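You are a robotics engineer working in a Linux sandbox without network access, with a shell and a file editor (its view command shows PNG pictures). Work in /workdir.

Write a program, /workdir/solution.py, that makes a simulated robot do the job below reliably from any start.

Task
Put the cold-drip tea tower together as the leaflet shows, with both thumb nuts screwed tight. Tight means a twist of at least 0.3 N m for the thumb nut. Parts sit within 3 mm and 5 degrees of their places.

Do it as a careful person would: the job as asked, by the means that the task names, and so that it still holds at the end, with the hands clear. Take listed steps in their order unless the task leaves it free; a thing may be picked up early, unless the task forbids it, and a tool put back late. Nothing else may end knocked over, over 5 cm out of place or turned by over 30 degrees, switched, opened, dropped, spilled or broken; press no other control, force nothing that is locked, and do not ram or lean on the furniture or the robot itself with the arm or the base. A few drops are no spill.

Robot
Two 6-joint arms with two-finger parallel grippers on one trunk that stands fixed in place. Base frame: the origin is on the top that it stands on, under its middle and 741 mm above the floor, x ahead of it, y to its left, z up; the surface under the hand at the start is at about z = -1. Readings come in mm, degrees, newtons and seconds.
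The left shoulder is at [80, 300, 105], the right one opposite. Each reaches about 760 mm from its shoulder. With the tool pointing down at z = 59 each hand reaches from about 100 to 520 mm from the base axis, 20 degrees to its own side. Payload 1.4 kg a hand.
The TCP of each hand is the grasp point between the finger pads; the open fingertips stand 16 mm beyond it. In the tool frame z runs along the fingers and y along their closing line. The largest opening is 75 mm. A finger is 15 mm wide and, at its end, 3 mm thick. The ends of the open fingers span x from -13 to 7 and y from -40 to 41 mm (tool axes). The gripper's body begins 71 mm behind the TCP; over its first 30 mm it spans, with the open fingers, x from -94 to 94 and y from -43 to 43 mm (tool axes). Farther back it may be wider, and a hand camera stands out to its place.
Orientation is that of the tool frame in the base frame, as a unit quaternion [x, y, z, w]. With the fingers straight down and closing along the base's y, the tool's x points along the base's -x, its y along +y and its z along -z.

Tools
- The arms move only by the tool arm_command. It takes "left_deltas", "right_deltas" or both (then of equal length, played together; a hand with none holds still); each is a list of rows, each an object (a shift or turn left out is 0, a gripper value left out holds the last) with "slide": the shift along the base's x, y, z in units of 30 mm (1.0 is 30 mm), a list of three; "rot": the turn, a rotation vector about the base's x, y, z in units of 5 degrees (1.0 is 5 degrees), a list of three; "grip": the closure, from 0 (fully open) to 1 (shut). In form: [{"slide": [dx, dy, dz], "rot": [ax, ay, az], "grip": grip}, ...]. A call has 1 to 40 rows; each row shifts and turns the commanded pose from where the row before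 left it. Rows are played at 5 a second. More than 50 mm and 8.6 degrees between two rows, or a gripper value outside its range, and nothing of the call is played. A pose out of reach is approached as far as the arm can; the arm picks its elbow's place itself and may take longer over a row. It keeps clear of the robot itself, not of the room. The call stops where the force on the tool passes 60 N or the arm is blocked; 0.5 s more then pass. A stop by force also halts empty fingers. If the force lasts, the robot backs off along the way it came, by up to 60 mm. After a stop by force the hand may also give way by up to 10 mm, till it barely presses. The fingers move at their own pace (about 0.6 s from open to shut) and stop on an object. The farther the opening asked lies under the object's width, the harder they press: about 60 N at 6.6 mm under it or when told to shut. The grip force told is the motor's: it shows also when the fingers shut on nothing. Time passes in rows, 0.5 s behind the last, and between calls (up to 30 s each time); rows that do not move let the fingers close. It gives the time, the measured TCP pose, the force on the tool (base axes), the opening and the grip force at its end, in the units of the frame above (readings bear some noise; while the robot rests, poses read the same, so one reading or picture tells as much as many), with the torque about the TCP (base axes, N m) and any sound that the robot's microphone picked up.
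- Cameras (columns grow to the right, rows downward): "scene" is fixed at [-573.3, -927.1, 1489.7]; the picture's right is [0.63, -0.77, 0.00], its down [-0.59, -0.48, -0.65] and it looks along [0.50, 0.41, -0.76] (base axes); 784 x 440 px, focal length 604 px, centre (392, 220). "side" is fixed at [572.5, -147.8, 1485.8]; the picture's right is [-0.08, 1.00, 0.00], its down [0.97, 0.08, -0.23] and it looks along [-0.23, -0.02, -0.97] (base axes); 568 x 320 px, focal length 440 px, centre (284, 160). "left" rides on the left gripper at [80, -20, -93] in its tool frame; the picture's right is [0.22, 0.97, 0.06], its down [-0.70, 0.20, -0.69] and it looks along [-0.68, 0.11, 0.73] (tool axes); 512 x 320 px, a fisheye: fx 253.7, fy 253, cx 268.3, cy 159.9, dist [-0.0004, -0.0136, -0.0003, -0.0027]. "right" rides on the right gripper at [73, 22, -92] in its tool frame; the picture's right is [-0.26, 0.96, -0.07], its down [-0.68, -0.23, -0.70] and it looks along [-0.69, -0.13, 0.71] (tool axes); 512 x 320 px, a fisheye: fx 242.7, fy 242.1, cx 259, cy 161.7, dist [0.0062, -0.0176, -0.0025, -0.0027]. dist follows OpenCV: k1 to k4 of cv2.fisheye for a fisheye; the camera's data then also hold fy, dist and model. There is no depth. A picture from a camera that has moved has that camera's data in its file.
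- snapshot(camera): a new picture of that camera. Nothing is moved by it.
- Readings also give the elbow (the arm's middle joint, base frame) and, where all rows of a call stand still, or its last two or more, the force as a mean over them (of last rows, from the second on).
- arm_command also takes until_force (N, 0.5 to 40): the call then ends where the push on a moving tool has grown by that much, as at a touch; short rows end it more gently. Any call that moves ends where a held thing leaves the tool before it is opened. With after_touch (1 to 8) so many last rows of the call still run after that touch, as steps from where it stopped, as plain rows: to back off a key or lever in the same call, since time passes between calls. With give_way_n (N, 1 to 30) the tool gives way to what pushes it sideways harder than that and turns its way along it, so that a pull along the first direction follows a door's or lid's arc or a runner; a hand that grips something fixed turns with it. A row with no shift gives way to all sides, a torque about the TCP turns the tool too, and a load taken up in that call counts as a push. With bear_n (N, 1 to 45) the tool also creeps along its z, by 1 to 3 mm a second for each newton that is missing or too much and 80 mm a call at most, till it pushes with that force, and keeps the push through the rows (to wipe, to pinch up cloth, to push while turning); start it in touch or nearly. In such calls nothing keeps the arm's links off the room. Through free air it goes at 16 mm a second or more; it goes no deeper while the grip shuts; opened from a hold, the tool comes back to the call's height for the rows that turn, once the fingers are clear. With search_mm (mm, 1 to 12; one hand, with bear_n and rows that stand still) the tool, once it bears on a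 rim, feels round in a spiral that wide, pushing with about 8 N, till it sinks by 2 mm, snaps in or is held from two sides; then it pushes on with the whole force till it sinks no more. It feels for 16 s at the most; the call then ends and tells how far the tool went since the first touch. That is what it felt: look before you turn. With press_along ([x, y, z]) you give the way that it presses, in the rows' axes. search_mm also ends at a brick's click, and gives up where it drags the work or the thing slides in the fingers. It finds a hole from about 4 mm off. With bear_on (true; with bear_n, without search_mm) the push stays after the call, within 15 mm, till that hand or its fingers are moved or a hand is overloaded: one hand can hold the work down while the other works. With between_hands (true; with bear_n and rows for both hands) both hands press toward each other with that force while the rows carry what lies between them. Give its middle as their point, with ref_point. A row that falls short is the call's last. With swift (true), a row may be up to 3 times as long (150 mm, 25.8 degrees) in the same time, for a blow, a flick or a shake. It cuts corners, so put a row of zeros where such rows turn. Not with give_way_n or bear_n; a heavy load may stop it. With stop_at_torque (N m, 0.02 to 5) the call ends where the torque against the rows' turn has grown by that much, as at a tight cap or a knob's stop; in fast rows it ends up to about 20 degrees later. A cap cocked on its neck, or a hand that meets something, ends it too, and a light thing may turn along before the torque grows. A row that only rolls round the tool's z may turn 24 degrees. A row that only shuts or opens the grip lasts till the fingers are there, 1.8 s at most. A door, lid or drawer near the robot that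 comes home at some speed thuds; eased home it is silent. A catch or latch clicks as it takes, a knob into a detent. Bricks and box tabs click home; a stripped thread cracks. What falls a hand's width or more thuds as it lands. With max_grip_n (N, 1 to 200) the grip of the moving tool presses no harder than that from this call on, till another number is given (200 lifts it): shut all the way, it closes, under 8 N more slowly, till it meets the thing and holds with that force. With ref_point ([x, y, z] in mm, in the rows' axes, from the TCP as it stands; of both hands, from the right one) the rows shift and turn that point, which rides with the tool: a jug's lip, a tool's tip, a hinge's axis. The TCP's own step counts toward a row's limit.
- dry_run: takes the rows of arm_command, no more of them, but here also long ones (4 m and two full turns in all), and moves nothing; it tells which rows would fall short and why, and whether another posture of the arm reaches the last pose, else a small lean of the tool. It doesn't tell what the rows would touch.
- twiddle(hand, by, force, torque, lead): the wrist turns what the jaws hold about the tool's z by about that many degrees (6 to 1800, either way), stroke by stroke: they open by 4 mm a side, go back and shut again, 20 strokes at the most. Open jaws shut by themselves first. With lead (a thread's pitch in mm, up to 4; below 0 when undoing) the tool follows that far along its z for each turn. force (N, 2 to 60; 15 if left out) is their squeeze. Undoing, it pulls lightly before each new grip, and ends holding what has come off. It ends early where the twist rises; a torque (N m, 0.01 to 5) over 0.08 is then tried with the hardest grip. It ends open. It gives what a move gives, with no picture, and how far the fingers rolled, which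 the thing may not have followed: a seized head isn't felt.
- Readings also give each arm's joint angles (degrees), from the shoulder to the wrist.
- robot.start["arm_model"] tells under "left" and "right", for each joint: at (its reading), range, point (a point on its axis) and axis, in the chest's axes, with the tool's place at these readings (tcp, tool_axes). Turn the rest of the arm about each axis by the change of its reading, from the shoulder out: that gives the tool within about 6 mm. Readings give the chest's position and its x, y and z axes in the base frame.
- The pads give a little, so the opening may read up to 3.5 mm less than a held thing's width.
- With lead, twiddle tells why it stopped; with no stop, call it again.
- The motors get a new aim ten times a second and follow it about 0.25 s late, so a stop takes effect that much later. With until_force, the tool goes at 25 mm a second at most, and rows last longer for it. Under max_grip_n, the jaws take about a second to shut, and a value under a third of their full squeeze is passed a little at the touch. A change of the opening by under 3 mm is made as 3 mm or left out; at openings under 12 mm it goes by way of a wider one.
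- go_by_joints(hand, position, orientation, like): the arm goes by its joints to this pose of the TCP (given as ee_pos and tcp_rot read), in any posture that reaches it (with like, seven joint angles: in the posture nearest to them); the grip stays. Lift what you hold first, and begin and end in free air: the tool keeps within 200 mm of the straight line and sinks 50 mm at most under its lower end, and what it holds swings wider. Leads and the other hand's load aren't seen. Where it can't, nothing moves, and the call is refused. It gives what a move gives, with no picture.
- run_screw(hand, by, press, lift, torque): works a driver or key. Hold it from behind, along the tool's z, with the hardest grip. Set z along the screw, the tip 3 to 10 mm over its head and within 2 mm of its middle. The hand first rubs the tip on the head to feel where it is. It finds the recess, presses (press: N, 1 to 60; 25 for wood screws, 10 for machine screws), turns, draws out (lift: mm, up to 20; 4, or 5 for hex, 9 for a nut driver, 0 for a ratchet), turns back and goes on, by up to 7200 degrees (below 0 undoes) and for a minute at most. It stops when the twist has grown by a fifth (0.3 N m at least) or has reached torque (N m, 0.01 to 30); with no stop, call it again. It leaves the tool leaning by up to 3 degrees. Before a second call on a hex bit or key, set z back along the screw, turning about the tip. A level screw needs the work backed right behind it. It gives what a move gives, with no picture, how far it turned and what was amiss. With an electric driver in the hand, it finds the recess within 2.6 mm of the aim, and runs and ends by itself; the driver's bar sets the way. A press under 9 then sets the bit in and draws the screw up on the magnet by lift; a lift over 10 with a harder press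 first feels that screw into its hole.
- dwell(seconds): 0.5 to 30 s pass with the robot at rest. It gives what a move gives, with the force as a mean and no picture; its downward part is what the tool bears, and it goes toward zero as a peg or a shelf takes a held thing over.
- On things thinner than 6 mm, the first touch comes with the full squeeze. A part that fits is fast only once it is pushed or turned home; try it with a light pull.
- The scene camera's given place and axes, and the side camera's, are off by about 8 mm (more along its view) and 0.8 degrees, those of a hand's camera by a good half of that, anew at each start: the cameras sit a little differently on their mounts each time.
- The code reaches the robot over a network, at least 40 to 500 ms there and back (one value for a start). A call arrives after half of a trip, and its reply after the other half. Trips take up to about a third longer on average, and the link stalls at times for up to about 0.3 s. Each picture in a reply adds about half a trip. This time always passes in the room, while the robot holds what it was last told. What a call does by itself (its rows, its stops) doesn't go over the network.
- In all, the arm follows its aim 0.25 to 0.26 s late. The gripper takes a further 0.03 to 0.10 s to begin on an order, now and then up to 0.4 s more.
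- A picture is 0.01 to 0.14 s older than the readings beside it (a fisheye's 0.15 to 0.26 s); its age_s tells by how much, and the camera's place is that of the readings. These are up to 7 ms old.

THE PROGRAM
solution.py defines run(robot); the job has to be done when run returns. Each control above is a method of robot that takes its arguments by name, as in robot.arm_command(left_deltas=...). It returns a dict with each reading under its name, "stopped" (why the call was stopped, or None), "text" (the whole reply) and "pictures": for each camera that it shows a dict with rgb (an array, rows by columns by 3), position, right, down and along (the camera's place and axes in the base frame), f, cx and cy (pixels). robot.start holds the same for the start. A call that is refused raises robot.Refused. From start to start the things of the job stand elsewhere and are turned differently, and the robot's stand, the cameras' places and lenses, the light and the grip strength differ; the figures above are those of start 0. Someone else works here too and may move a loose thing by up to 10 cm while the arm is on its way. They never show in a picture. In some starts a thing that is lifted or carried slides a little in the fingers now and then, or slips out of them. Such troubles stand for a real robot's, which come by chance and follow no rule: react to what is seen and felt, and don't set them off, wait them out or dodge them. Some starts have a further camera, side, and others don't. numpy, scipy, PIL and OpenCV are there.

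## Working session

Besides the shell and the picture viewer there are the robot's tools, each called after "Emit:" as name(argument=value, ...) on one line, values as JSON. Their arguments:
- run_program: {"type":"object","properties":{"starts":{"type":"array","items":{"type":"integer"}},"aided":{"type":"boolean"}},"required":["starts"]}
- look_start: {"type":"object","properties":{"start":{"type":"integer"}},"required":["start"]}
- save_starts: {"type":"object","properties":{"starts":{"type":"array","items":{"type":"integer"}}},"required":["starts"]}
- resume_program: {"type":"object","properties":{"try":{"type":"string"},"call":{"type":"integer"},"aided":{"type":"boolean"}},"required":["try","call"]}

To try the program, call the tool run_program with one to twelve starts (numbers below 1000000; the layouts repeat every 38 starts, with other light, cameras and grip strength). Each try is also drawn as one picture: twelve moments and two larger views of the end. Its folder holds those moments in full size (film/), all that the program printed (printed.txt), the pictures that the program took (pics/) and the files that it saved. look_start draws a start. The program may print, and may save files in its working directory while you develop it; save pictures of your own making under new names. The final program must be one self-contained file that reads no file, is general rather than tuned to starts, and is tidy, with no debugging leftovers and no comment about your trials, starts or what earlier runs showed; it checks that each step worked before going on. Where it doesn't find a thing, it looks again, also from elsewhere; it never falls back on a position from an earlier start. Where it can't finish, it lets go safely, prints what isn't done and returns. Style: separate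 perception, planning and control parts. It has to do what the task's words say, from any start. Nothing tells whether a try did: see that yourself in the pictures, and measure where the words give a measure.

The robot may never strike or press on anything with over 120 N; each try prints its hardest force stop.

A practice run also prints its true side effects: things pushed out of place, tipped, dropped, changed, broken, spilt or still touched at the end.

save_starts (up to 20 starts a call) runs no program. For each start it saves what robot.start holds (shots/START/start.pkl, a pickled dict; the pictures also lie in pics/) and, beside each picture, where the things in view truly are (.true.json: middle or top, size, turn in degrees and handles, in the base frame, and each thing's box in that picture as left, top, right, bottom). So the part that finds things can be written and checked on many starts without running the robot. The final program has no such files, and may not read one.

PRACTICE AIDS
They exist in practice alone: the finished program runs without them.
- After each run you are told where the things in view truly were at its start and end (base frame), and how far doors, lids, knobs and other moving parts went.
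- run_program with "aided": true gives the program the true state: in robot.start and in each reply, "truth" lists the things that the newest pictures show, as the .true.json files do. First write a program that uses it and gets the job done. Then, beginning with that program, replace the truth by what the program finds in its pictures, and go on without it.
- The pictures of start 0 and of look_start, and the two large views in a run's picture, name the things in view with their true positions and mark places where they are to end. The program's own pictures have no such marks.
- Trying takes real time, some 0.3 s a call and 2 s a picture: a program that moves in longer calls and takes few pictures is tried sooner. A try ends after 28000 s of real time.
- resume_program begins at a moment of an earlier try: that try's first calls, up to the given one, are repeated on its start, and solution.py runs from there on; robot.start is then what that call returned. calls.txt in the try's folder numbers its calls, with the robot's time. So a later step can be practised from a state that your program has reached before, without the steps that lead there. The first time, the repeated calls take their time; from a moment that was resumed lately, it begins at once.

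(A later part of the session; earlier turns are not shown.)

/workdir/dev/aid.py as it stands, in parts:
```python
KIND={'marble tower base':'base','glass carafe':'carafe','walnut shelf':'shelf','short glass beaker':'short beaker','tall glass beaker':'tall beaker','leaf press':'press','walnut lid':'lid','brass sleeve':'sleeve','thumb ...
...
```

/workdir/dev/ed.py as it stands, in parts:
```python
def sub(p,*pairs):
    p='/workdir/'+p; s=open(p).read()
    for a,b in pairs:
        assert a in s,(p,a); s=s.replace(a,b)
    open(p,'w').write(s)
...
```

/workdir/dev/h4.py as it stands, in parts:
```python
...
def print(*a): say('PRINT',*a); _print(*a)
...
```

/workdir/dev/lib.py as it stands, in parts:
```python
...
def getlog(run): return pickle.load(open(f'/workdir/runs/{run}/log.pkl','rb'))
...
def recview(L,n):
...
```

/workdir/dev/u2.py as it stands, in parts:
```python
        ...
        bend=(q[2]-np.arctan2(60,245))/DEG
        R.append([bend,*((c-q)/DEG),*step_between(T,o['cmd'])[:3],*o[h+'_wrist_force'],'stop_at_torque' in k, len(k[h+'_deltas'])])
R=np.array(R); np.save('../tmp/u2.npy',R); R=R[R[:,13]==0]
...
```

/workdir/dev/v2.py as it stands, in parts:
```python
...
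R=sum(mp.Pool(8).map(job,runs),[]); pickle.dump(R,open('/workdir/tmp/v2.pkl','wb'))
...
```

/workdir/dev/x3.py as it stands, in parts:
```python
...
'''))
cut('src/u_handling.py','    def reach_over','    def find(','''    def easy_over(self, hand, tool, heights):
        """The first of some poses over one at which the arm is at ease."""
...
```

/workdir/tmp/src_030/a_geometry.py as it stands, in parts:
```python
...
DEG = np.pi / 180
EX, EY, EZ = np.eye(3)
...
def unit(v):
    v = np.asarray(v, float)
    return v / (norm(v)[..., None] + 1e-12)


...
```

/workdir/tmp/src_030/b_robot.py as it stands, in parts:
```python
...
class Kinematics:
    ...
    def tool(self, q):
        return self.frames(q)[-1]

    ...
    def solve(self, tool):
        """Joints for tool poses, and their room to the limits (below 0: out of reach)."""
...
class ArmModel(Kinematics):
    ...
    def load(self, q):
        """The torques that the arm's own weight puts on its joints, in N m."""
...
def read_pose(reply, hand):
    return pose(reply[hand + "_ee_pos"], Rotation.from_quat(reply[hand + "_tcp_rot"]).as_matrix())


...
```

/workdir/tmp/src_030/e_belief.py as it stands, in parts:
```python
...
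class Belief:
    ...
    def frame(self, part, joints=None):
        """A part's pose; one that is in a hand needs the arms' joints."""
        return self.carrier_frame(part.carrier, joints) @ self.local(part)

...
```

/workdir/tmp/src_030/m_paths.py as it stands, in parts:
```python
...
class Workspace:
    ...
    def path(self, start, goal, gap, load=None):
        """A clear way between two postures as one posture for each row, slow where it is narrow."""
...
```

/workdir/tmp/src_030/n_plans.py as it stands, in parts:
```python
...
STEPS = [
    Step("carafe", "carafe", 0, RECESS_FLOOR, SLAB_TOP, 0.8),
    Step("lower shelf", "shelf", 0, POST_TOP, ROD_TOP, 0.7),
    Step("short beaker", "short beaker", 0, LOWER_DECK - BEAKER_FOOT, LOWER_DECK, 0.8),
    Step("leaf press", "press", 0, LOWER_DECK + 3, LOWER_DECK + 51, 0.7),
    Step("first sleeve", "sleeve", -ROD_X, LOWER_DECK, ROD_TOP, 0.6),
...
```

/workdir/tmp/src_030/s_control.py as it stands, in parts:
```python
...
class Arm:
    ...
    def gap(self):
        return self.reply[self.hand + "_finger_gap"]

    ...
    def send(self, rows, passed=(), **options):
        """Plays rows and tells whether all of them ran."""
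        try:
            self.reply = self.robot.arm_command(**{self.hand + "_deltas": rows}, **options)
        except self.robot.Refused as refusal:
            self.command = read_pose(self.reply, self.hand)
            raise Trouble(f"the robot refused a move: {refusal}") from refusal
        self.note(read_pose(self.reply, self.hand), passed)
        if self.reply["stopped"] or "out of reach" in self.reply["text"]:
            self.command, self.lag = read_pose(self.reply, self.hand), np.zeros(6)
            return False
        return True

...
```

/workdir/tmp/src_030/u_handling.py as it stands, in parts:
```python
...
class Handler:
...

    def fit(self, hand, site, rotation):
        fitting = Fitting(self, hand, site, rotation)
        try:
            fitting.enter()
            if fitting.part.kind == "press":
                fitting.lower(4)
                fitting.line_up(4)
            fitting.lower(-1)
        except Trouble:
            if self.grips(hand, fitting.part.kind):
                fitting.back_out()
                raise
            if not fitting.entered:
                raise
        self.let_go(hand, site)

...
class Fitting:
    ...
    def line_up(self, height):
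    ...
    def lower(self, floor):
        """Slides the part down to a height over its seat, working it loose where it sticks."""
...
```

```bash
cd /workdir/dev && cat > v8.py <<'E'
from lib import *
np.set_printoptions(precision=1,floatmode='fixed',sign=' ')
k=sys.argv[1]; si=[s.kind for s in STEPS].index(k)+1
for run in sys.argv[2:]:
    L=getlog(run); c=pickle.load(open(f'../runs/{run}/ck_{si}.pkl','rb'))['n']; b,v=recview(L,c); h=v.hand; print(run,h)
    base=b.frame(b.base)[:3,3]; R=None
    for n in range(c-9,c+1):
        name,kw,o=L[n]
        if name=='arm_command':
            T=b.tool(h,b.models[h].solve(read_pose(o,h))[0]); f=unit(T[:3,2]*[1,1,0]); R=np.array([f,np.cross(EZ,f),EZ]); C=b.tool(h,b.models[h].solve(o['cmd'])[0])
            print('  ',n,len(kw[h+'_deltas']),'tool',R@(T[:3,3]-base),'cmd',R@(C[:3,3]-base),'tilt %.1f'%(np.arccos(-T[2,2])/DEG),'F',R@o[h+'_wrist_force'],o[h+'_finger_gap'])
        elif R is not None:
            T=o.get('truth',[]); B=[t for t in T if KIND.get(t['name'])=='base']; P=[t for t in T if KIND.get(t['name'])==k]
            if B and P: print('  ',n,'      truth',R@(np.subtract(P[0]['centre'],B[0]['centre'])),P[0]['tilt'])
E
python v8.py press 030_start95 030_start123 029_start45 029_start77; grep -n "def press_shape" -A9 ../src/c_kit.py
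```

```text
030_start95 right
   226 1 tool [ -8.2  -0.1 214.8] cmd [ -8.6   1.1 214.4] tilt 60.5 F [ 0.6 -0.0 -0.3] 13.6
   227       truth [-1.0 -0.3 56.0] 0
   228 1 tool [ -7.7   1.9 212.6] cmd [ -7.3   2.1 212.6] tilt 60.3 F [ 3.8 -5.9  2.5] 13.6
   229 1 tool [ -6.8   1.3 213.8] cmd [ -6.7   1.3 213.6] tilt 60.5 F [-6.3  6.7 -4.5] 13.6
   230       truth [  0.0   0.0  55.0] 1
   231 3 tool [ -5.7   0.8 210.8] cmd [ -6.9   1.7 208.5] tilt 61.3 F [ 3.5 -5.8  3.7] 13.6
   232       truth [  1.0   0.3  52.0] 1
   233 1 tool [ -5.7   0.8 210.7] cmd [ -6.9   1.7 208.5] tilt 61.4 F [ 0.6 -1.3  1.4] 28.5
   234 12 tool [ -5.4   1.1 270.5] cmd [ -6.2   1.3 267.4] tilt 61.6 F [-5.8  6.8 -6.3] 28.5
   235       truth [ 2.2 -0.4 51.0] 0
030_start123 left
   152 15 tool [ -4.8  -0.1 198.1] cmd [ -3.9   0.2 198.5] tilt 40.2 F [ 2.8 -1.8  3.0] 12.5
   153       truth [  0.9   0.4  49.0] 0
   154 1 tool [ -5.0  -0.2 197.8] cmd [ -4.3   0.1 198.3] tilt 40.1 F [ 2.7 -2.1  2.7] 12.5
   155       truth [  0.9   0.4  49.0] 0
   156 2 tool [ -4.4  -0.5 194.9] cmd [ -4.7  -0.1 193.5] tilt 40.8 F [ 1.9 -2.5  6.2] 12.5
   157       truth [ 1.7 -1.5 47.0] 1
   158 1 tool [ -4.7  -0.2 194.2] cmd [ -4.7  -0.0 193.5] tilt 40.8 F [ 0.9 -1.5  1.7] 27.6
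   159 12 tool [ -3.7  -0.0 252.9] cmd [ -4.4   1.0 251.4] tilt 41.1 F [-2.8  1.8 -4.1] 27.6
   160       truth [ 1.7 -1.5 46.0] 0
029_start45 right
   156 15 tool [ -6.1   0.5 195.6] cmd [ -5.9  -0.2 194.8] tilt 45.1 F [ 0.3 -2.3  1.3] 12.3
   157       truth [-1.0 -0.0 50.0] 0
   158 1 tool [ -5.4  -0.4 195.3] cmd [ -5.8  -0.8 194.3] tilt 45.2 F [-0.0  0.1  1.6] 12.3
   159 1 tool [ -6.2   0.1 194.9] cmd [ -6.4  -0.2 193.8] tilt 45.0 F [ 0.1 -0.6 -0.1] 12.3
   160       truth [-1.0 -0.0 49.0] 0
   161 2 tool [ -5.4  -0.8 192.0] cmd [ -5.9  -0.6 189.7] tilt 45.7 F [-0.0 -1.6  6.8] 12.3
   162       truth [ 1.0 -1.0 46.0] 1
   163 1 tool [ -5.5  -0.1 190.5] cmd [ -5.9  -0.6 189.7] tilt 45.5 F [ 0.7 -4.1  2.3] 27.2
   164 12 tool [ -5.3  -1.5 247.9] cmd [ -6.1  -0.4 247.8] tilt 45.6 F [ 0.1  3.0 -4.3] 27.2
   165       truth [ 1.0 -1.0 46.0] 0
029_start77 right
   150 16 tool [ -5.3  -0.4 205.2] cmd [ -4.9  -1.6 204.9] tilt 40.0 F [ 2.5 -1.5  2.5] 13.3
   151       truth [  0.9   0.5  52.0] 0
   152 1 tool [ -5.3   0.2 204.5] cmd [ -5.1  -1.9 204.0] tilt 40.1 F [ 2.4 -1.9  2.1] 13.3
   153       truth [  0.0   0.0  51.0] 0
   154 3 tool [ -3.6  -0.6 201.2] cmd [ -5.0  -1.5 199.0] tilt 40.9 F [ 1.4 -1.4  6.9] 13.3
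   155       truth [ 2.7 -0.8 48.0] 1
   156 1 tool [ -4.1  -1.1 200.0] cmd [ -5.0  -1.5 199.0] tilt 40.8 F [ 1.3 -0.9  0.4] 28.1
   157 12 tool [ -2.5  -0.5 257.2] cmd [ -4.3  -0.7 257.1] tilt 41.0 F [-2.7  0.4 -3.9] 28.1
   158       truth [ 2.7 -0.9 48.0] 0
218:def press_shape():
219-    shape = Shape(20.3, 66).lathe([(0, 0), (19.2, 0), (20.2, 1.2), (20.2, 5.3), (0, 5.3)], STEEL, (3,))
220-    shape.lathe([(2.5, 5.3), (2.5, 50)], STEEL).tube(20.2, 0, 5.3).tube(2.5, 0, 50).tube(7, 50, 66)
221-    return shape.lathe([(0, 50), (7, 50), (7, 64.7), (5.5, 66.1), (0, 66.1)], WOOD)
222-
223-
224-def lid_shape():
225-    shape = Shape(29, 31).lathe([(0, 0), (23, 0), (25, 7)], WOOD).tube(29, 0, 15).tube(8, 15, 31)
226-    shape.lathe([(0, 7), (29, 7), (29, 15), (0, 15)], WOOD, (2,))
227-    return shape.lathe([(10, 15), (8, 15), (8, 30), (7, 31), (0, 31)], BRASS, (1,))
```

```bash
cd /workdir && cat > tmp/ed4.py <<'E'
import sys; sys.path.insert(0,'/workdir/dev')
from ed import *
sub('src/u_handling.py',
("""    def fit(self, hand, site, rotation):
""","""    def fit(self, hand, site, rotation):
        \"\"\"Lowers a part onto its seat; the press, which has play, is let go centred and without a push.\"\"\"
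"""),
("""                fitting.lower(4)
                fitting.line_up(4)
            fitting.lower(-1)
""","""                fitting.lower(4)
                fitting.line_up(1.5)
            else:
                fitting.lower(-1)
"""))
E
python tmp/ed4.py; cd dev; cat > v9.py <<'E'
from lib import *
np.set_printoptions(precision=2,floatmode='fixed')
for run in sys.argv[1:]:
    L=getlog(run); cks=[pickle.load(open(f'../runs/{run}/ck_{i}.pkl','rb'))['n'] for i in (7,8,9)]
    for a,c in zip(cks,cks[1:]):
        fr=[n for n in range(a,c) if 'stop_at_torque' in L[n][1]]; h=[k for k in L[fr[-1]][1] if 'deltas' in k][0][:-7]
        free=[L[n][2][h+'_moment'][2] for n in fr if h+'_deltas' in L[n][1] and not L[n][2]['stopped']][-5:]
        M=[n for n in range(fr[-1],c) if h+'_deltas' in L[n][1] and len(L[n][1][h+'_deltas'])==1 and 'rot' in L[n][1][h+'_deltas'][0] and L[n][2][h+'_gripper_force']>10]
        print(run,h[0],'free %.2f'%np.median(free),'last',np.array([L[n][2][h+'_moment'][2] for n in M[-7:]]),len(M),'open %.2f'%L[M[-1]+1][2][h+'_moment'][2])
E
python v9.py $(cd ../runs; ls -d 030_start*/ | tr -d /)
```

```text
030_start114 r free 0.10 last [0.26 0.28 0.26 0.29 0.48 0.51 0.59] 7 open 0.07
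030_start114 l free 0.09 last [ 0.12 -0.16  0.24  0.26  0.37  0.53  0.64] 7 open 0.06
030_start116 r free 0.06 last [0.24 0.25 0.34 0.34 0.46 0.46 0.69] 8 open 0.06
030_start116 l free 0.06 last [0.23 0.25 0.32 0.37 0.47 0.94] 6 open -0.01
030_start117 r free 0.11 last [ 0.07 -0.16  0.47  0.56  0.34  0.60  0.73] 11 open 0.03
030_start117 l free 0.07 last [0.24 0.48 0.56 0.60] 4 open 0.06
030_start118 l free 0.09 last [0.43 0.52 0.66] 3 open 0.10
030_start118 r free 0.12 last [0.22 0.23 0.47 0.61 0.62] 5 open 0.06
030_start119 r free 0.12 last [-0.11  0.23  0.30  0.35  0.40  0.55  0.74] 9 open 0.00
030_start119 l free 0.08 last [ 0.25  0.05 -0.09  0.21  0.33  0.76  0.52] 10 open 0.10
030_start120 r free 0.06 last [0.20 0.29 0.39 0.16 0.72 0.61 0.76] 7 open 0.06
030_start120 l free 0.09 last [0.33 0.27 0.51 0.31 0.30 0.63 0.58] 9 open 0.07
030_start122 r free 0.05 last [0.35 0.47 0.42 0.41 0.60 0.83] 6 open -0.01
030_start122 l free 0.09 last [0.22 0.35 0.34 0.82] 4 open 0.01
030_start123 r free 0.06 last [0.14 0.30 0.24 0.31 0.41 0.72 0.63] 8 open 0.13
030_start123 l free 0.07 last [0.33 0.13 0.24 0.35 0.47 0.66 0.73] 7 open 0.07
030_start133 r free 0.10 last [0.23 0.33 0.48 0.40 0.53 0.41 0.75] 7 open 0.08
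030_start133 l free 0.08 last [ 0.19 -0.11  0.28  0.50  0.38  0.79] 6 open 0.09
030_start140 l free 0.09 last [0.31 0.29 0.43 0.52 0.62] 5 open 0.05
030_start140 l free 0.05 last [0.45 0.45 0.58 0.47 0.66] 5 open 0.07
030_start147 r free 0.08 last [0.17 0.30 0.25 0.39 0.63 0.46 0.49] 8 open 0.10
030_start147 l free 0.05 last [0.35 0.14 0.27 0.33 0.46 0.44 0.66] 7 open 0.08
030_start95 r free 0.10 last [-0.12  0.19  0.29  0.29  0.65  0.38  0.69] 8 open 0.04
030_start95 l free 0.10 last [-0.07 -0.05  0.35  0.45  0.52  0.60] 6 open 0.11
```

```bash
cd /workdir && grep -n -B22 -A3 "does not go in" runs/030_start117/notes.txt | cut -c1-170; grep -n -B6 -A6 "has slipped" runs/030_start12[23]/notes.txt | cut -c27-200
```

```text
216-  look 542 l t1121 gap26.2 [3.0 0.3 3.1]  | nut 109%/141 [ 74.4  -0.2 243.1] lean 0.1 err[-2.2  2.4  1.3] tilt1 | base 83% err[-0.5  1.7  0.3]
217-  look 544 l t1123 gap26.2 [ 2.1 -1.1  3.4]  | nut 104%/142 [ 74.6  -0.3 241.2] lean 0.1 err[-3.1  2.3  1.3] tilt1 | base 71% err[-0.6  1.7  0.3]
218-  look 546 l t1126 gap26.2 [ 2.2 -1.2  7.4]  | nut 100%/136 [ 80.8  -2.4 238.4] lean 1.7 err[-3.4  2.5  1.3] tilt1 | base 85% err[-0.9  2.0  0.2]
219-  look 551 l t1131 gap26.2 [-3.0 -0.3 -5.2]  | nut 106%/142 [ 74.3   0.3 241.0] lean 0.3 err[-2.5  2.4  1.1] tilt1 | base 81% err[-0.7  2.1  0.2]
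220-  look 553 l t1133 gap26.2 [-3.7  0.3 -5.9]  | nut 104%/139 [ 74.8  -0.0 241.9] lean 0.4 err[-2.9  3.0  1.0] tilt1 | base 70% err[-0.6  2.0  0.2]
221-  look 555 l t1136 gap26.2 [ 0.5 -0.3  7.7]  | nut 101%/139 [ 80.0  -2.2 238.4] lean 2.1 err[-3.1  2.9  1.3] tilt1 | base 81% err[-0.7  2.2  0.2]
222-  look 559 l t1140 gap26.2 [-3.6  1.5 -5.2]  | nut 108%/142 [ 75.9   0.9 241.5] lean 0.2 err[-2.8  3.0  1.6] tilt1 | base 73% err[-0.5  2.1  0.2]
223-  look 563 l t1144 gap26.2 [ 1.6 -1.7  2.0]  | nut 105%/142 [ 74.9   0.2 241.9] lean 0.5 err[-2.9  3.5  1.0] tilt1 | base 74% err[-0.5  2.1  0.2]
224-  look 568 l t1149 gap26.2 [-2.3  2.0 -4.6]  | nut 110%/142 [ 76.5   0.5 242.7] lean 0.1 err[-3.2  2.5  1.8] tilt1 | base 106% err[-0.5  2.0  0.1]
225-  look 570 l t1152 gap26.2 [1.4 0.5 8.1]  | nut 105%/133 [ 82.4  -2.3 238.4] lean 2.0 err[-2.7  2.5  1.3] tilt1 | base 67% err[-0.7  1.9  0.1]
226-  look 576 l t1159 gap26.2 [-1.5 -0.7 -2.0]  | nut 108%/142 [ 72.6   0.3 241.5] lean 0.2 err[-3.3  3.2  1.6] tilt1 | base 81% err[-0.6  1.9  0.1]
227-  look 580 l t1162 gap26.2 [ 1.1 -0.4  0.4]  | nut 102%/142 [ 73.7  -0.2 241.9] lean 0.2 err[-3.2  2.7  1.0] tilt1 | base 65% err[-0.5  1.9  0.1]
228-  look 582 l t1166 gap26.2 [ 1.6 -0.2  7.0]  | nut 103%/142 [ 78.0  -2.9 238.5] lean 1.8 err[-2.9  3.1  1.3] tilt1 | base 95% err[-0.3  2.0  0.0]
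229-  look 587 l t1171 gap26.2 [-1.0  1.0 -2.7]  | nut 102%/139 [ 74.3   2.3 241.1] lean 0.3 err[-3.2  3.2  1.1] tilt1 | base 84% err[-0.3  1.7  0.1]
230-  look 590 l t1174 gap26.2 [ 3.3 -0.4  4.0]  | nut 109%/139 [ 74.4   1.2 241.6] lean 0.1 err[-3.3  3.1  1.7] tilt1 | base 68% err[-0.3  1.7  0.1]
231-  look 594 l t1178 gap26.2 [ 1.1 -0.4  1.7]  | nut 103%/139 [ 74.5   2.2 241.0] lean 0.2 err[-3.1  3.0  2.0] tilt1 | base 86% err[-0.3  1.7  0.1]
232-  look 596 l t1179 gap26.2 [-0.3  1.5 -3.0]  | nut 108%/139 [ 74.9   1.7 242.3] lean 0.1 err[-2.8  2.4  1.4] tilt1 | base 97% err[-0.3  1.7  0.1]
233-  look 598 l t1182 gap26.2 [0.7 0.0 7.5]  | nut 102%/133 [ 80.9  -0.8 238.5] lean 2.2 err[-3.6  3.2  1.4] tilt2 | base 79% err[-0.8  2.0  0.0]
234-  look 604 l t1189 gap26.2 [ 3.2 -1.5  3.8]  | nut 108%/139 [ 74.3  -1.5 242.4] lean 0.0 err[-3.7  2.5  1.4] tilt1 | base 79% err[-0.5  1.9  0.0]
235-  look 606 l t1191 gap26.2 [-0.9  1.0 -3.1]  | nut 110%/139 [ 74.7  -1.6 242.2] lean 0.1 err[-3.2  3.2  1.2] tilt1 | base 72% err[-0.5  1.9  0.0]
236-  look 608 l t1194 gap26.2 [ 1.2 -1.3  8.3]  | nut 107%/127 [ 81.4  -4.6 238.5] lean 2.3 err[-2.8  3.4  1.4] tilt2 | base 93% err[-0.5  2.1 -0.0]
237-  look 610 l t1196 gap26.2 [-2.7  0.6 -5.3]  | nut 103%/139 [ 78.0  -3.0 243.2] lean 0.9 err[-2.8  2.7  1.3] | base 82% err[-0.3  1.7 -0.0]
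238:PRINT second thumb nut: the nut does not go in
239-  look 616 l t1215 gap43.2 [-0.6  0.3 -2.4]  | nut 107%/227 [217.3  64.7  -0.1] lean 0.1 err[-1.1  1.7  0.7] | base 89% err[-0.8  1.7 -0.0]
240-  look 618 l t1220 gap43.2 [-4.3  1.0  0.1]  | base 107% err[-0.6  1.9 -0.0]
241-  look 620 l t1225 gap43.2 [ 7.7 -0.2  1.2]  | base 79% err[-0.7  1.9  0.0]
t-104-STEP upper shelf t519 cpu90
t-105-pick right tilt 35 cost 2.7 
t-106-  look 246 r t532 gap36.4 [1.7 3.0 2.0]  | shelf 108%/761 [ 224.1 -117.8    0.2] lean 0.1 err[0.9 0.1 0.5] | base 102% err[ 0.2 -0.1  0.1]
t-107-  look 249 r t536 gap36.4 [1.1 2.7 1.6]  | shelf 106%/849 [ 224.4 -118.1    0.3] lean 0.1 err[0.9 0.4 0.5] | base 95% err[ 0.2 -0.1  0.0]
t-108-  look 251 r t539 gap36.4 [1.7 4.2 1.3]  | shelf 103%/798 [ 224.3 -117.8    0.3] lean 0.0 err[0.6 0.3 0.5] | base 103% err[ 0.2 -0.1  0.0]
t-109-  !! 255 arm_command ['stopped in row 12 (right hand): the held thing left the tool; the commanded pose is now the measured one']
t:110:PRINT upper shelf: the shelf has slipped
t-111-  look 258 r t552 gap0.0 [7.0 3.1 3.4]  | base 95% err[ 0.2 -0.1  0.0]
t-112-  look 260 r t560 gap0.0 [-6.4 -1.0 -3.1]  | base 101% err[ 0.2 -0.1  0.0]
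t-113-  look 263 l t574 gap33.3 [0.5 0.5 1.9] 
t-114-  look 265 l t577 gap33.3 [3.5 0.2 1.9]  | base 111% err[0.2 0.0 0.0]
t-115-pick right tilt 35 cost 2.7 
t-116-  look 269 r t594 gap35.0 [3.0 7.7 1.9]  | shelf 110%/787 [ 219.2 -119.4    0.3] lean 0.1 err[0.2 0.3 0.5] | base 103% err[0.2 0.0 0.1]

t-99-STEP upper shelf t475 cpu74
t-100-pick left tilt 30 cost 2.3 
t-101-  look 222 l t481 gap34.3 [ 1.0 -1.9  2.1]  | shelf 104%/316 [258.1 176.3   0.0] lean 0.0 err[ 1.1 -1.3 -0.4] | base 104% err[ 1.2 -1.1 -0.8]
t-102-  look 225 l t485 gap34.3 [-0.6  1.5  1.9]  | shelf 113%/854 [258.0 176.0   0.2] lean 0.1 err[ 1.1 -1.4 -0.4] | base 107% err[ 1.1 -1.0 -0.8]
t-103-  look 227 l t488 gap34.3 [-1.0  1.5  0.9]  | shelf 112%/866 [258.2 175.9   0.3] lean 0.1 err[ 1.2 -1.3 -0.4] | base 107% err[ 1.0 -1.0 -0.8]
t-104-  !! 230 arm_command ['stopped in row 12 (left hand): the held thing left the tool; the commanded pose is now the measured one']
t:105:PRINT upper shelf: the shelf has slipped
t-106-  look 233 l t502 gap0.0 [-0.8 -6.4 -2.3]  | base 96% err[ 1.0 -1.0 -0.8]
t-107-  look 235 l t506 gap0.0 [2.3 0.2 1.7]  | base 107% err[ 1.0 -0.9 -0.8]
t-108-  look 237 l t514 gap0.0 [-1.4 -3.2 -3.7]  | base 103% err[ 1.0 -0.9 -0.8]
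t-109-pick left tilt 35 cost 2.5 
t-110-  look 240 l t521 gap33.0 [-1.0 -0.9 -0.8]  | shelf 104%/289 [269.6 146.5   0.2] lean 0.1 err[ 1.7 -0.5 -0.4] | base 104% err[ 1.0 -0.9 -0.8]
t-111-  look 243 l t525 gap33.0 [0.1 2.4 1.6]  | shelf 112%/757 [269.6 146.9   0.3] lean 0.1 err[ 1.3 -0.4 -0.4] | base 102% err[ 1.1 -0.8 -0.8]
```

```bash
cd /workdir && cat src/*.py > solution.py && python -c "import solution" && wc -l solution.py && awk 'length>120' solution.py; grep -n -i -E "truth|pickle|open\(|debug|todo|trial|start [0-9]|earlier run" solution.py; sed -n 1,40p solution.py; rm -rf tmp/src_031; cp -r src tmp/src_031; md5sum solution.py
```

```text
2809 solution.py
"""Assembles the cold-drip tea tower with two arms.

Units are mm, radians and newtons.  Poses are 4x4 matrices in the base frame.
The file has these parts: geometry, models (robot and kit), perception,
planning, control, and the job itself.
"""
import collections
import copy
import functools
import itertools
import time

import cv2
import numpy as np
from scipy import ndimage
from scipy.optimize import linear_sum_assignment
from scipy.spatial.transform import Rotation

HANDS = ("left", "right")
DEG = np.pi / 180
EX, EY, EZ = np.eye(3)


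class Trouble(Exception):
    """A step could not be done or did not work."""


def other_hand(hand):
    return HANDS[1 - HANDS.index(hand)]


# =============================================================================
# Geometry
# =============================================================================

def norm(v):
    return np.sqrt(np.einsum("...i,...i", v, v))


def unit(v):
0958083ff61974e82b54c08b159b211f  solution.py
```

Emit:
run_program(starts=[1000,1001,1003,1005,1008,1011,1015,1018,1020,1022,1024,1036])

```text
start 1000: the program ran to its end; ended at 1422 s after 724 calls; force stops 0; side effects: none; picture: runs/031_start1000/film.png
truly, at the start (base frame, mm): marble tower base middle [325.0, 87.0, 106.0], turned -128.0 degrees; glass carafe middle [549.0, -15.0, 35.0], turned -109.0 degrees; walnut shelf middle [280.0, 361.0, -2.0], turned -125.0 degrees; walnut shelf middle [636.0, 197.0, -2.0], turned 58.0 degrees; short glass beaker middle [468.0, -246.0, 24.0], turned -92.0 degrees; tall glass beaker middle [297.0, -252.0, 37.0], turned -169.0 degrees; leaf press middle [376.0, -129.0, 24.0], turned -36.0 degrees; walnut lid middle [196.0, -133.0, 7.0], turned -119.0 degrees; brass sleeve middle [234.0, 529.0, 41.0], turned 168.0 degrees; brass sleeve middle [270.0, 537.0, 41.0], turned -153.0 degrees; thumb nut middle [515.0, 505.0, 4.0], turned -136.0 degrees; thumb nut middle [463.0, 245.0, 4.0], turned -30.0 degrees; leaflet middle [637.0, -288.0, 125.0], turned -93.0 degrees; peg board middle [247.0, 539.0, 6.0], turned -72.0 degrees; tea leaf carton middle [659.0, 522.0, 55.0], turned -91.0 degrees
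truly, at the end (base frame, mm): marble tower base middle [325.0, 89.0, 106.0], turned -131.0 degrees; glass carafe middle [325.0, 90.0, 50.0], turned -88.0 degrees; walnut shelf middle [326.0, 89.0, 111.0], turned 49.0 degrees; walnut shelf middle [326.0, 89.0, 201.0], turned 49.0 degrees; short glass beaker middle [326.0, 88.0, 133.0], turned -27.0 degrees; tall glass beaker middle [326.0, 89.0, 236.0], turned -173.0 degrees; leaf press middle [326.0, 88.0, 152.0], turned -54.0 degrees; walnut lid middle [327.0, 88.0, 289.0], turned -77.0 degrees; brass sleeve middle [278.0, 35.0, 156.0], turned 109.0 degrees; brass sleeve middle [372.0, 144.0, 156.0], turned 114.0 degrees; thumb nut middle [372.0, 144.0, 217.0], turned -39.0 degrees; thumb nut middle [278.0, 35.0, 217.0], turned 57.0 degrees
carafe: the carafe is not where it was
The tower is complete.

start 1001: the program ran to its end; ended at 1289 s after 701 calls; force stops 0; side effects: none; picture: runs/031_start1001/film.png
truly, at the start (base frame, mm): marble tower base middle [258.0, 41.0, 121.0], turned 172.0 degrees; glass carafe middle [508.0, -138.0, 44.0], turned 125.0 degrees; walnut shelf middle [296.0, 190.0, 5.0], turned -174.0 degrees; walnut shelf middle [529.0, 247.0, 5.0], turned -92.0 degrees; short glass beaker middle [260.0, -296.0, 33.0], turned 6.0 degrees; tall glass beaker middle [350.0, -205.0, 47.0], turned -111.0 degrees; leaf press middle [201.0, -208.0, 33.0], turned -9.0 degrees; walnut lid middle [432.0, -321.0, 15.0], turned -170.0 degrees; brass sleeve middle [268.0, 377.0, 51.0], turned -48.0 degrees; brass sleeve middle [322.0, 385.0, 51.0], turned -154.0 degrees; thumb nut middle [480.0, 77.0, 11.0], turned -113.0 degrees; thumb nut middle [520.0, -2.0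, 11.0], turned 65.0 degrees; peg board middle [296.0, 376.0, 13.0], turned -113.0 degrees; leaflet middle [639.0, -441.0, 126.0], turned -82.0 degrees; tea leaf carton middle [678.0, 366.0, 60.0], turned -84.0 degrees
truly, at the end (base frame, mm): marble tower base middle [259.0, 41.0, 121.0], turned 172.0 degrees; glass carafe middle [258.0, 40.0, 60.0], turned -168.0 degrees; walnut shelf middle [258.0, 40.0, 126.0], turned 172.0 degrees; walnut shelf middle [259.0, 41.0, 222.0], turned 172.0 degrees; short glass beaker middle [258.0, 41.0, 149.0], turned 43.0 degrees; tall glass beaker middle [259.0, 41.0, 260.0], turned -104.0 degrees; leaf press middle [258.0, 40.0, 170.0], turned 5.0 degrees; walnut lid middle [258.0, 42.0, 316.0], turned -133.0 degrees; brass sleeve middle [183.0, 52.0, 174.0], turned -174.0 degrees; brass sleeve middle [335.0, 30.0, 174.0], turned 109.0 degrees; thumb nut middle [183.0, 52.0, 240.0], turned -132.0 degrees; thumb nut middle [335.0, 30.0, 240.0], turned 64.0 degrees
short beaker: the right arm was stopped on its way: stopped in row 5 (right hand): the held thing left the tool; the commanded pose is now the measured one
The tower is complete.

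start 1003: the program ran to its end; ended at 1424 s after 632 calls; force stops 0; side effects: none; picture: runs/031_start1003/film.png
truly, at the start (base frame, mm): marble tower base middle [268.0, 3.0, 110.0], turned 147.0 degrees; glass carafe middle [461.0, -65.0, 35.0], turned -83.0 degrees; walnut shelf middle [230.0, 258.0, -3.0], turned -80.0 degrees; walnut shelf middle [363.0, 243.0, -3.0], turned -96.0 degrees; short glass beaker middle [360.0, -283.0, 24.0], turned 4.0 degrees; tall glass beaker middle [373.0, -367.0, 38.0], turned -133.0 degrees; leaf press middle [311.0, -223.0, 24.0], turned -56.0 degrees; walnut lid middle [209.0, -365.0, 6.0], turned -151.0 degrees; brass sleeve middle [251.0, 391.0, 42.0], turned -84.0 degrees; brass sleeve middle [325.0, 397.0, 42.0], turned 148.0 degrees; thumb nut middle [493.0, 23.0, 2.0], turned 117.0 degrees; thumb nut middle [431.0, 159.0, 2.0], turned 162.0 degrees; leaflet middle [535.0, -393.0, 122.0], turned -97.0 degrees; peg board middle [296.0, 398.0, 5.0], turned -70.0 degrees; tea leaf carton middle [646.0, 405.0, 60.0], turned -94.0 degrees
truly, at the end (base frame, mm): marble tower base middle [273.0, 6.0, 110.0], turned 143.0 degrees; glass carafe middle [272.0, 7.0, 51.0], turned -76.0 degrees; walnut shelf middle [272.0, 7.0, 209.0], turned 143.0 degrees; walnut shelf middle [273.0, 6.0, 115.0], turned -37.0 degrees; short glass beaker middle [273.0, 7.0, 138.0], turned 72.0 degrees; tall glass beaker middle [273.0, 6.0, 246.0], turned -65.0 degrees; leaf press middle [273.0, 6.0, 158.0], turned 11.0 degrees; walnut lid middle [273.0, 7.0, 302.0], turned -16.0 degrees; brass sleeve middle [213.0, 52.0, 162.0], turned 130.0 degrees; brass sleeve middle [332.0, -39.0, 162.0], turned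 -14.0 degrees; thumb nut middle [213.0, 51.0, 227.0], turned 81.0 degrees; thumb nut middle [333.0, -39.0, 227.0], turned 91.0 degrees
lower shelf: the shelf is not where it was
The tower is complete.

start 1005: the program ran to its end; ended at 1586 s after 769 calls; force stops 0; side effects: none; picture: runs/031_start1005/film.png
truly, at the start (base frame, mm): marble tower base middle [219.0, -154.0, 114.0], turned -83.0 degrees; glass carafe middle [462.0, -534.0, 38.0], turned -89.0 degrees; walnut shelf middle [161.0, 32.0, -1.0], turned 152.0 degrees; walnut shelf middle [517.0, -69.0, -1.0], turned 154.0 degrees; short glass beaker middle [439.0, -214.0, 26.0], turned -88.0 degrees; tall glass beaker middle [395.0, -387.0, 41.0], turned -161.0 degrees; leaf press middle [168.0, -434.0, 26.0], turned 175.0 degrees; walnut lid middle [343.0, -211.0, 8.0], turned -86.0 degrees; brass sleeve middle [220.0, 211.0, 45.0], turned 176.0 degrees; brass sleeve middle [250.0, 196.0, 45.0], turned 59.0 degrees; thumb nut middle [580.0, 106.0, 4.0], turned -67.0 degrees; thumb nut middle [436.0, 28.0, 4.0], turned -29.0 degrees; peg board middle [234.0, 214.0, 7.0], turned -87.0 degrees; tea leaf carton middle [619.0, 313.0, 54.0], turned -84.0 degrees; leaflet middle [669.0, -488.0, 121.0], turned -86.0 degrees; ribbon carton middle [577.0, 691.0, 48.0], turned -84.0 degrees
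truly, at the end (base frame, mm): marble tower base middle [215.0, -163.0, 114.0], turned -86.0 degrees; glass carafe middle [215.0, -165.0, 54.0], turned -3.0 degrees; walnut shelf middle [214.0, -163.0, 215.0], turned 94.0 degrees; walnut shelf middle [214.0, -163.0, 119.0], turned 94.0 degrees; short glass beaker middle [215.0, -162.0, 143.0], turned -48.0 degrees; tall glass beaker middle [215.0, -162.0, 253.0], turned -119.0 degrees; leaf press middle [214.0, -161.0, 163.0], turned -84.0 degrees; walnut lid middle [216.0, -162.0, 310.0], turned -135.0 degrees; brass sleeve middle [210.0, -87.0, 167.0], turned 145.0 degrees; brass sleeve middle [219.0, -239.0, 167.0], turned -63.0 degrees; thumb nut middle [210.0, -87.0, 233.0], turned 143.0 degrees; thumb nut middle [220.0, -240.0, 233.0], turned -139.0 degrees
lower shelf: the shelf is not where it was
The tower is complete.

start 1008: the program ran to its end; ended at 2285 s after 1009 calls; force stops 0; side effects: none; picture: runs/031_start1008/film.png
truly, at the start (base frame, mm): marble tower base middle [229.0, 216.0, 114.0], turned 180.0 degrees; glass carafe middle [366.0, -117.0, 40.0], turned -137.0 degrees; walnut shelf middle [99.0, 490.0, 1.0], turned 11.0 degrees; walnut shelf middle [336.0, 503.0, 1.0], turned 5.0 degrees; short glass beaker middle [423.0, 227.0, 28.0], turned 106.0 degrees; tall glass beaker middle [349.0, -1.0, 42.0], turned 126.0 degrees; leaf press middle [283.0, -103.0, 28.0], turned -84.0 degrees; walnut lid middle [187.0, -40.0, 11.0], turned -138.0 degrees; brass sleeve middle [210.0, 621.0, 46.0], turned 17.0 degrees; brass sleeve middle [247.0, 586.0, 46.0], turned -158.0 degrees; thumb nut middle [464.0, 331.0, 7.0], turned -176.0 degrees; thumb nut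 middle [539.0, 320.0, 7.0], turned -159.0 degrees; leaflet middle [617.0, -115.0, 138.0], turned -88.0 degrees; kitchen printer middle [315.0, -644.0, 56.0], turned -87.0 degrees; peg board middle [229.0, 608.0, 9.0], turned -103.0 degrees; tea leaf carton middle [582.0, 668.0, 64.0], turned -83.0 degrees
truly, at the end (base frame, mm): marble tower base middle [278.0, 147.0, 114.0], turned 176.0 degrees; glass carafe middle [276.0, 147.0, 56.0], turned -78.0 degrees; walnut shelf middle [279.0, 147.0, 213.0], turned 175.0 degrees; walnut shelf middle [278.0, 148.0, 119.0], turned -4.0 degrees; short glass beaker middle [277.0, 147.0, 142.0], turned 56.0 degrees; tall glass beaker middle [278.0, 147.0, 250.0], turned -120.0 degrees; leaf press middle [277.0, 148.0, 162.0], turned -89.0 degrees; walnut lid middle [279.0, 146.0, 306.0], turned -113.0 degrees; brass sleeve middle [203.0, 153.0, 166.0], turned -101.0 degrees; brass sleeve middle [352.0, 141.0, 166.0], turned 72.0 degrees; thumb nut middle [203.0, 153.0, 231.0], turned -97.0 degrees; thumb nut middle [353.0, 141.0, 231.0], turned -96.0 degrees; kitchen printer middle [315.0, -644.0, 56.0], turned -87.0 degrees
carafe: the carafe is not where it was
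lower shelf: the shelf sticks above its seat
first thumb nut: the nut has slipped
tall beaker: the tall beaker has slipped
The tower is complete.

start 1011: the program ran to its end; ended at 1582 s after 645 calls; force stops 0; side effects: none; picture: runs/031_start1011/film.png
truly, at the start (base frame, mm): marble tower base middle [310.0, -77.0, 112.0], turned -90.0 degrees; glass carafe middle [432.0, -230.0, 40.0], turned 135.0 degrees; walnut shelf middle [219.0, 136.0, 4.0], turned -8.0 degrees; walnut shelf middle [428.0, 187.0, 4.0], turned -94.0 degrees; short glass beaker middle [145.0, -57.0, 29.0], turned 73.0 degrees; tall glass beaker middle [512.0, -121.0, 43.0], turned 10.0 degrees; leaf press middle [472.0, -457.0, 29.0], turned 48.0 degrees; walnut lid middle [285.0, -226.0, 13.0], turned 13.0 degrees; brass sleeve middle [198.0, 371.0, 47.0], turned -149.0 degrees; brass sleeve middle [229.0, 367.0, 47.0], turned -13.0 degrees; thumb nut middle [395.0, 26.0, 9.0], turned -56.0 degrees; thumb nut middle [453.0, 321.0, 9.0], turned -119.0 degrees; peg board middle [211.0, 372.0, 11.0], turned -79.0 degrees; tea leaf carton middle [621.0, 371.0, 68.0], turned -89.0 degrees; leaflet middle [652.0, -394.0, 126.0], turned -93.0 degrees
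truly, at the end (base frame, mm): marble tower base middle [308.0, -73.0, 112.0], turned -93.0 degrees; glass carafe middle [307.0, -73.0, 55.0], turned 132.0 degrees; walnut shelf middle [308.0, -72.0, 206.0], turned -93.0 degrees; walnut shelf middle [308.0, -73.0, 116.0], turned -94.0 degrees; short glass beaker middle [308.0, -72.0, 138.0], turned -36.0 degrees; tall glass beaker middle [308.0, -73.0, 241.0], turned 89.0 degrees; leaf press middle [309.0, -73.0, 157.0], turned 75.0 degrees; walnut lid middle [308.0, -73.0, 295.0], turned -13.0 degrees; brass sleeve middle [304.0, -144.0, 161.0], turned 110.0 degrees; brass sleeve middle [312.0, -2.0, 161.0], turned 133.0 degrees; thumb nut middle [312.0, -1.0, 223.0], turned -90.0 degrees; thumb nut middle [304.0, -145.0, 223.0], turned 79.0 degrees
first sleeve: the sleeve has slipped
The tower is complete.

start 1015: the program ran to its end; ended at 1698 s after 792 calls; force stops 0; side effects: none; picture: runs/031_start1015/film.png
truly, at the start (base frame, mm): marble tower base middle [394.0, -118.0, 109.0], turned 158.0 degrees; glass carafe middle [244.0, -545.0, 36.0], turned -139.0 degrees; walnut shelf middle [186.0, 130.0, -2.0], turned -31.0 degrees; walnut shelf middle [447.0, 284.0, -2.0], turned 167.0 degrees; short glass beaker middle [373.0, -234.0, 25.0], turned -5.0 degrees; tall glass beaker middle [302.0, -392.0, 38.0], turned -85.0 degrees; leaf press middle [209.0, -381.0, 25.0], turned 5.0 degrees; walnut lid middle [390.0, -416.0, 7.0], turned -134.0 degrees; brass sleeve middle [459.0, 193.0, 42.0], turned 25.0 degrees; brass sleeve middle [518.0, 120.0, 42.0], turned 141.0 degrees; thumb nut middle [236.0, -54.0, 3.0], turned 89.0 degrees; thumb nut middle [527.0,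 -33.0, 3.0], turned 51.0 degrees; peg board middle [484.0, 155.0, 6.0], turned -133.0 degrees; leaflet middle [587.0, -492.0, 115.0], turned -102.0 degrees; tea leaf carton middle [675.0, 221.0, 61.0], turned -90.0 degrees
truly, at the end (base frame, mm): marble tower base middle [396.0, -117.0, 109.0], turned 154.0 degrees; glass carafe middle [395.0, -118.0, 51.0], turned -33.0 degrees; walnut shelf middle [396.0, -116.0, 114.0], turned -26.0 degrees; walnut shelf middle [396.0, -117.0, 207.0], turned 154.0 degrees; short glass beaker middle [396.0, -116.0, 137.0], turned 82.0 degrees; tall glass beaker middle [397.0, -117.0, 244.0], turned -81.0 degrees; leaf press middle [397.0, -117.0, 157.0], turned 152.0 degrees; walnut lid middle [396.0, -117.0, 299.0], turned -115.0 degrees; brass sleeve middle [462.0, -150.0, 161.0], turned -2.0 degrees; brass sleeve middle [330.0, -84.0, 161.0], turned 74.0 degrees; thumb nut middle [463.0, -149.0, 224.0], turned -128.0 degrees; thumb nut middle [329.0, -85.0, 224.0], turned 178.0 degrees
short beaker: the short beaker is not where it was
The tower is complete.

start 1018: the program ran to its end; ended at 1445 s after 787 calls; force stops 0; side effects: none; picture: runs/031_start1018/film.png
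truly, at the start (base frame, mm): marble tower base middle [471.0, 141.0, 115.0], turned 175.0 degrees; glass carafe middle [184.0, -335.0, 41.0], turned -96.0 degrees; walnut shelf middle [188.0, 227.0, 4.0], turned 89.0 degrees; walnut shelf middle [242.0, 534.0, 4.0], turned -173.0 degrees; short glass beaker middle [339.0, -116.0, 30.0], turned -37.0 degrees; tall glass beaker middle [385.0, -48.0, 44.0], turned -106.0 degrees; leaf press middle [386.0, -260.0, 30.0], turned 154.0 degrees; walnut lid middle [247.0, -143.0, 13.0], turned 85.0 degrees; brass sleeve middle [283.0, 419.0, 48.0], turned 33.0 degrees; brass sleeve middle [313.0, 403.0, 48.0], turned -151.0 degrees; thumb nut middle [464.0, 451.0, 9.0], turned 150.0 degrees; thumb nut middle [442.0, 349.0, 9.0], turned -62.0 degrees; peg board middle [304.0, 413.0, 11.0], turned -83.0 degrees; leaflet middle [612.0, -254.0, 141.0], turned -94.0 degrees; tea leaf carton middle [617.0, 416.0, 67.0], turned -83.0 degrees
truly, at the end (base frame, mm): marble tower base middle [481.0, 146.0, 115.0], turned 173.0 degrees; glass carafe middle [480.0, 146.0, 57.0], turned 83.0 degrees; walnut shelf middle [481.0, 147.0, 212.0], turned 173.0 degrees; walnut shelf middle [481.0, 146.0, 120.0], turned 173.0 degrees; short glass beaker middle [481.0, 146.0, 142.0], turned -105.0 degrees; tall glass beaker middle [480.0, 146.0, 248.0], turned -75.0 degrees; leaf press middle [480.0, 146.0, 162.0], turned 154.0 degrees; walnut lid middle [480.0, 145.0, 303.0], turned 167.0 degrees; brass sleeve middle [407.0, 154.0, 166.0], turned 121.0 degrees; thumb nut middle [408.0, 155.0, 229.0], turned -6.0 degrees; thumb nut middle [554.0, 138.0, 229.0], turned 116.0 degrees
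carafe: the carafe is not where it was
The tower is complete.

start 1020: the program ran to its end; ended at 1704 s after 768 calls; force stops 0; side effects: none; picture: runs/031_start1020/film.png
truly, at the start (base frame, mm): marble tower base middle [228.0, 88.0, 117.0], turned -140.0 degrees; glass carafe middle [342.0, -294.0, 38.0], turned 88.0 degrees; walnut shelf middle [264.0, 294.0, -3.0], turned -42.0 degrees; walnut shelf middle [524.0, 122.0, -3.0], turned 152.0 degrees; short glass beaker middle [299.0, -416.0, 26.0], turned 36.0 degrees; tall glass beaker middle [527.0, -24.0, 41.0], turned -20.0 degrees; leaf press middle [325.0, -143.0, 26.0], turned -152.0 degrees; walnut lid middle [153.0, -191.0, 7.0], turned 110.0 degrees; brass sleeve middle [424.0, 379.0, 45.0], turned -135.0 degrees; brass sleeve middle [497.0, 362.0, 45.0], turned 82.0 degrees; thumb nut middle [331.0, 587.0, 3.0], turned -57.0 degrees; thumb nut middle [375.0, 87.0, 3.0], turned 178.0 degrees; peg board middle [442.0, 374.0, 6.0], turned -90.0 degrees; leaflet middle [597.0, -340.0, 124.0], turned -95.0 degrees; tea leaf carton middle [681.0, 484.0, 51.0], turned -94.0 degrees
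truly, at the end (base frame, mm): marble tower base middle [236.0, 33.0, 117.0], turned -134.0 degrees; glass carafe middle [236.0, 31.0, 55.0], turned -114.0 degrees; walnut shelf middle [235.0, 32.0, 222.0], turned -135.0 degrees; walnut shelf middle [236.0, 32.0, 122.0], turned 46.0 degrees; short glass beaker middle [235.0, 32.0, 147.0], turned -129.0 degrees; tall glass beaker middle [236.0, 33.0, 261.0], turned -4.0 degrees; leaf press middle [235.0, 33.0, 168.0], turned -100.0 degrees; walnut lid middle [236.0, 34.0, 320.0], turned 11.0 degrees; brass sleeve middle [181.0, -25.0, 172.0], turned 142.0 degrees; brass sleeve middle [290.0, 90.0, 172.0], turned 38.0 degrees; thumb nut middle [291.0, 90.0, 240.0], turned 67.0 degrees; thumb nut middle [180.0, -25.0, 240.0], turned -123.0 degrees
upper shelf: the shelf is not where it was
first thumb nut: the nut has slipped
The tower is complete.

start 1022: the program ran to its end; ended at 1686 s after 725 calls; force stops 0; side effects: none; picture: runs/031_start1022/film.png
truly, at the start (base frame, mm): marble tower base middle [235.0, -158.0, 106.0], turned -18.0 degrees; glass carafe middle [379.0, 49.0, 33.0], turned 80.0 degrees; walnut shelf middle [200.0, 112.0, -4.0], turned -140.0 degrees; walnut shelf middle [414.0, 200.0, -4.0], turned -95.0 degrees; short glass beaker middle [405.0, -271.0, 22.0], turned -130.0 degrees; tall glass beaker middle [392.0, -150.0, 36.0], turned -80.0 degrees; leaf press middle [179.0, -465.0, 22.0], turned 52.0 degrees; walnut lid middle [310.0, -324.0, 5.0], turned 82.0 degrees; brass sleeve middle [219.0, 264.0, 40.0], turned 46.0 degrees; brass sleeve middle [229.0, 304.0, 40.0], turned 34.0 degrees; thumb nut middle [434.0, 375.0, 2.0], turned -164.0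 degrees; thumb nut middle [296.0, 450.0, 2.0], turned -161.0 degrees; leaflet middle [582.0, -349.0, 118.0], turned -83.0 degrees; peg board middle [223.0, 295.0, 4.0], turned -39.0 degrees; tea leaf carton middle [598.0, 416.0, 53.0], turned -84.0 degrees
truly, at the end (base frame, mm): marble tower base middle [236.0, -157.0, 106.0], turned -20.0 degrees; glass carafe middle [236.0, -156.0, 49.0], turned 38.0 degrees; walnut shelf middle [237.0, -157.0, 111.0], turned 160.0 degrees; walnut shelf middle [236.0, -157.0, 202.0], turned 159.0 degrees; short glass beaker middle [237.0, -157.0, 133.0], turned -68.0 degrees; tall glass beaker middle [236.0, -157.0, 238.0], turned -85.0 degrees; leaf press middle [236.0, -158.0, 153.0], turned -157.0 degrees; walnut lid middle [237.0, -157.0, 292.0], turned 76.0 degrees; brass sleeve middle [305.0, -183.0, 157.0], turned 13.0 degrees; brass sleeve middle [168.0, -132.0, 157.0], turned -126.0 degrees; thumb nut middle [168.0, -132.0, 219.0], turned 39.0 degrees; thumb nut middle [305.0, -183.0, 219.0], turned 92.0 degrees
The tower is complete.

start 1024: the program ran to its end; ended at 1824 s after 881 calls; force stops 0; side effects: none; picture: runs/031_start1024/film.png
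truly, at the start (base frame, mm): marble tower base middle [452.0, 39.0, 123.0], turned 173.0 degrees; glass carafe middle [174.0, -52.0, 43.0], turned 46.0 degrees; walnut shelf middle [218.0, 168.0, 3.0], turned 103.0 degrees; walnut shelf middle [411.0, 233.0, 3.0], turned -113.0 degrees; short glass beaker middle [289.0, -16.0, 31.0], turned 163.0 degrees; tall glass beaker middle [434.0, -164.0, 46.0], turned 152.0 degrees; leaf press middle [269.0, -480.0, 31.0], turned 77.0 degrees; walnut lid middle [279.0, -228.0, 13.0], turned 103.0 degrees; brass sleeve middle [410.0, 434.0, 50.0], turned 34.0 degrees; brass sleeve middle [439.0, 465.0, 50.0], turned 26.0 degrees; thumb nut middle [520.0, 319.0, 8.0], turned -131.0 degrees; thumb nut middle [623.0, 170.0, 8.0], turned -19.0 degrees; peg board middle [428.0, 442.0, 11.0], turned -70.0 degrees; leaflet middle [639.0, -334.0, 128.0], turned -93.0 degrees; tea leaf carton middle [699.0, 424.0, 58.0], turned -91.0 degrees
truly, at the end (base frame, mm): marble tower base middle [322.0, 5.0, 123.0], turned 178.0 degrees; glass carafe middle [322.0, 5.0, 60.0], turned 21.0 degrees; walnut shelf middle [322.0, 5.0, 228.0], turned 178.0 degrees; walnut shelf middle [322.0, 6.0, 128.0], turned 178.0 degrees; short glass beaker middle [322.0, 6.0, 152.0], turned 160.0 degrees; tall glass beaker middle [322.0, 5.0, 267.0], turned -151.0 degrees; leaf press middle [324.0, 6.0, 174.0], turned -127.0 degrees; walnut lid middle [322.0, 4.0, 326.0], turned 88.0 degrees; brass sleeve middle [242.0, 7.0, 178.0], turned -17.0 degrees; brass sleeve middle [403.0, 3.0, 178.0], turned -51.0 degrees; thumb nut middle [243.0, 8.0, 246.0], turned -178.0 degrees; thumb nut middle [402.0, 3.0, 246.0], turned -55.0 degrees
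lid: the right arm was stopped on its way: stopped in row 7 (right hand): the held thing left the tool; the commanded pose is now the measured one
The tower is complete.

start 1036: the program ran to its end; ended at 1559 s after 788 calls; force stops 0; side effects: none; picture: runs/031_start1036/film.png
truly, at the start (base frame, mm): marble tower base middle [317.0, -142.0, 112.0], turned -2.0 degrees; glass carafe middle [242.0, -444.0, 36.0], turned 172.0 degrees; walnut shelf middle [200.0, 60.0, -3.0], turned -28.0 degrees; walnut shelf middle [385.0, 42.0, -3.0], turned -89.0 degrees; short glass beaker middle [347.0, -308.0, 24.0], turned 2.0 degrees; tall glass beaker middle [183.0, -522.0, 39.0], turned -161.0 degrees; leaf press middle [377.0, -587.0, 24.0], turned 140.0 degrees; walnut lid middle [467.0, -373.0, 6.0], turned 159.0 degrees; brass sleeve middle [195.0, 229.0, 43.0], turned 171.0 degrees; brass sleeve middle [294.0, 212.0, 43.0], turned -49.0 degrees; thumb nut middle [393.0, 180.0, 2.0], turned -36.0 degrees; thumb nut middle [524.0, -174.0, 2.0], turned 102.0 degrees; peg board middle [245.0, 225.0, 5.0], turned -112.0 degrees; tea leaf carton middle [614.0, 276.0, 56.0], turned -81.0 degrees; leaflet middle [674.0, -543.0, 124.0], turned -86.0 degrees; ribbon carton middle [616.0, 644.0, 41.0], turned -87.0 degrees
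truly, at the end (base frame, mm): marble tower base middle [317.0, -141.0, 112.0], turned -3.0 degrees; glass carafe middle [316.0, -142.0, 52.0], turned -146.0 degrees; walnut shelf middle [317.0, -141.0, 117.0], turned 177.0 degrees; walnut shelf middle [317.0, -141.0, 214.0], turned 177.0 degrees; short glass beaker middle [316.0, -141.0, 141.0], turned 52.0 degrees; tall glass beaker middle [317.0, -140.0, 251.0], turned -22.0 degrees; leaf press middle [316.0, -141.0, 161.0], turned -103.0 degrees; walnut lid middle [318.0, -140.0, 308.0], turned -167.0 degrees; brass sleeve middle [393.0, -146.0, 165.0], turned 108.0 degrees; brass sleeve middle [240.0, -137.0, 165.0], turned -46.0 degrees; thumb nut middle [393.0, -145.0, 231.0], turned -147.0 degrees; thumb nut middle [240.0, -136.0, 231.0], turned -60.0 degrees
The tower is complete.
```

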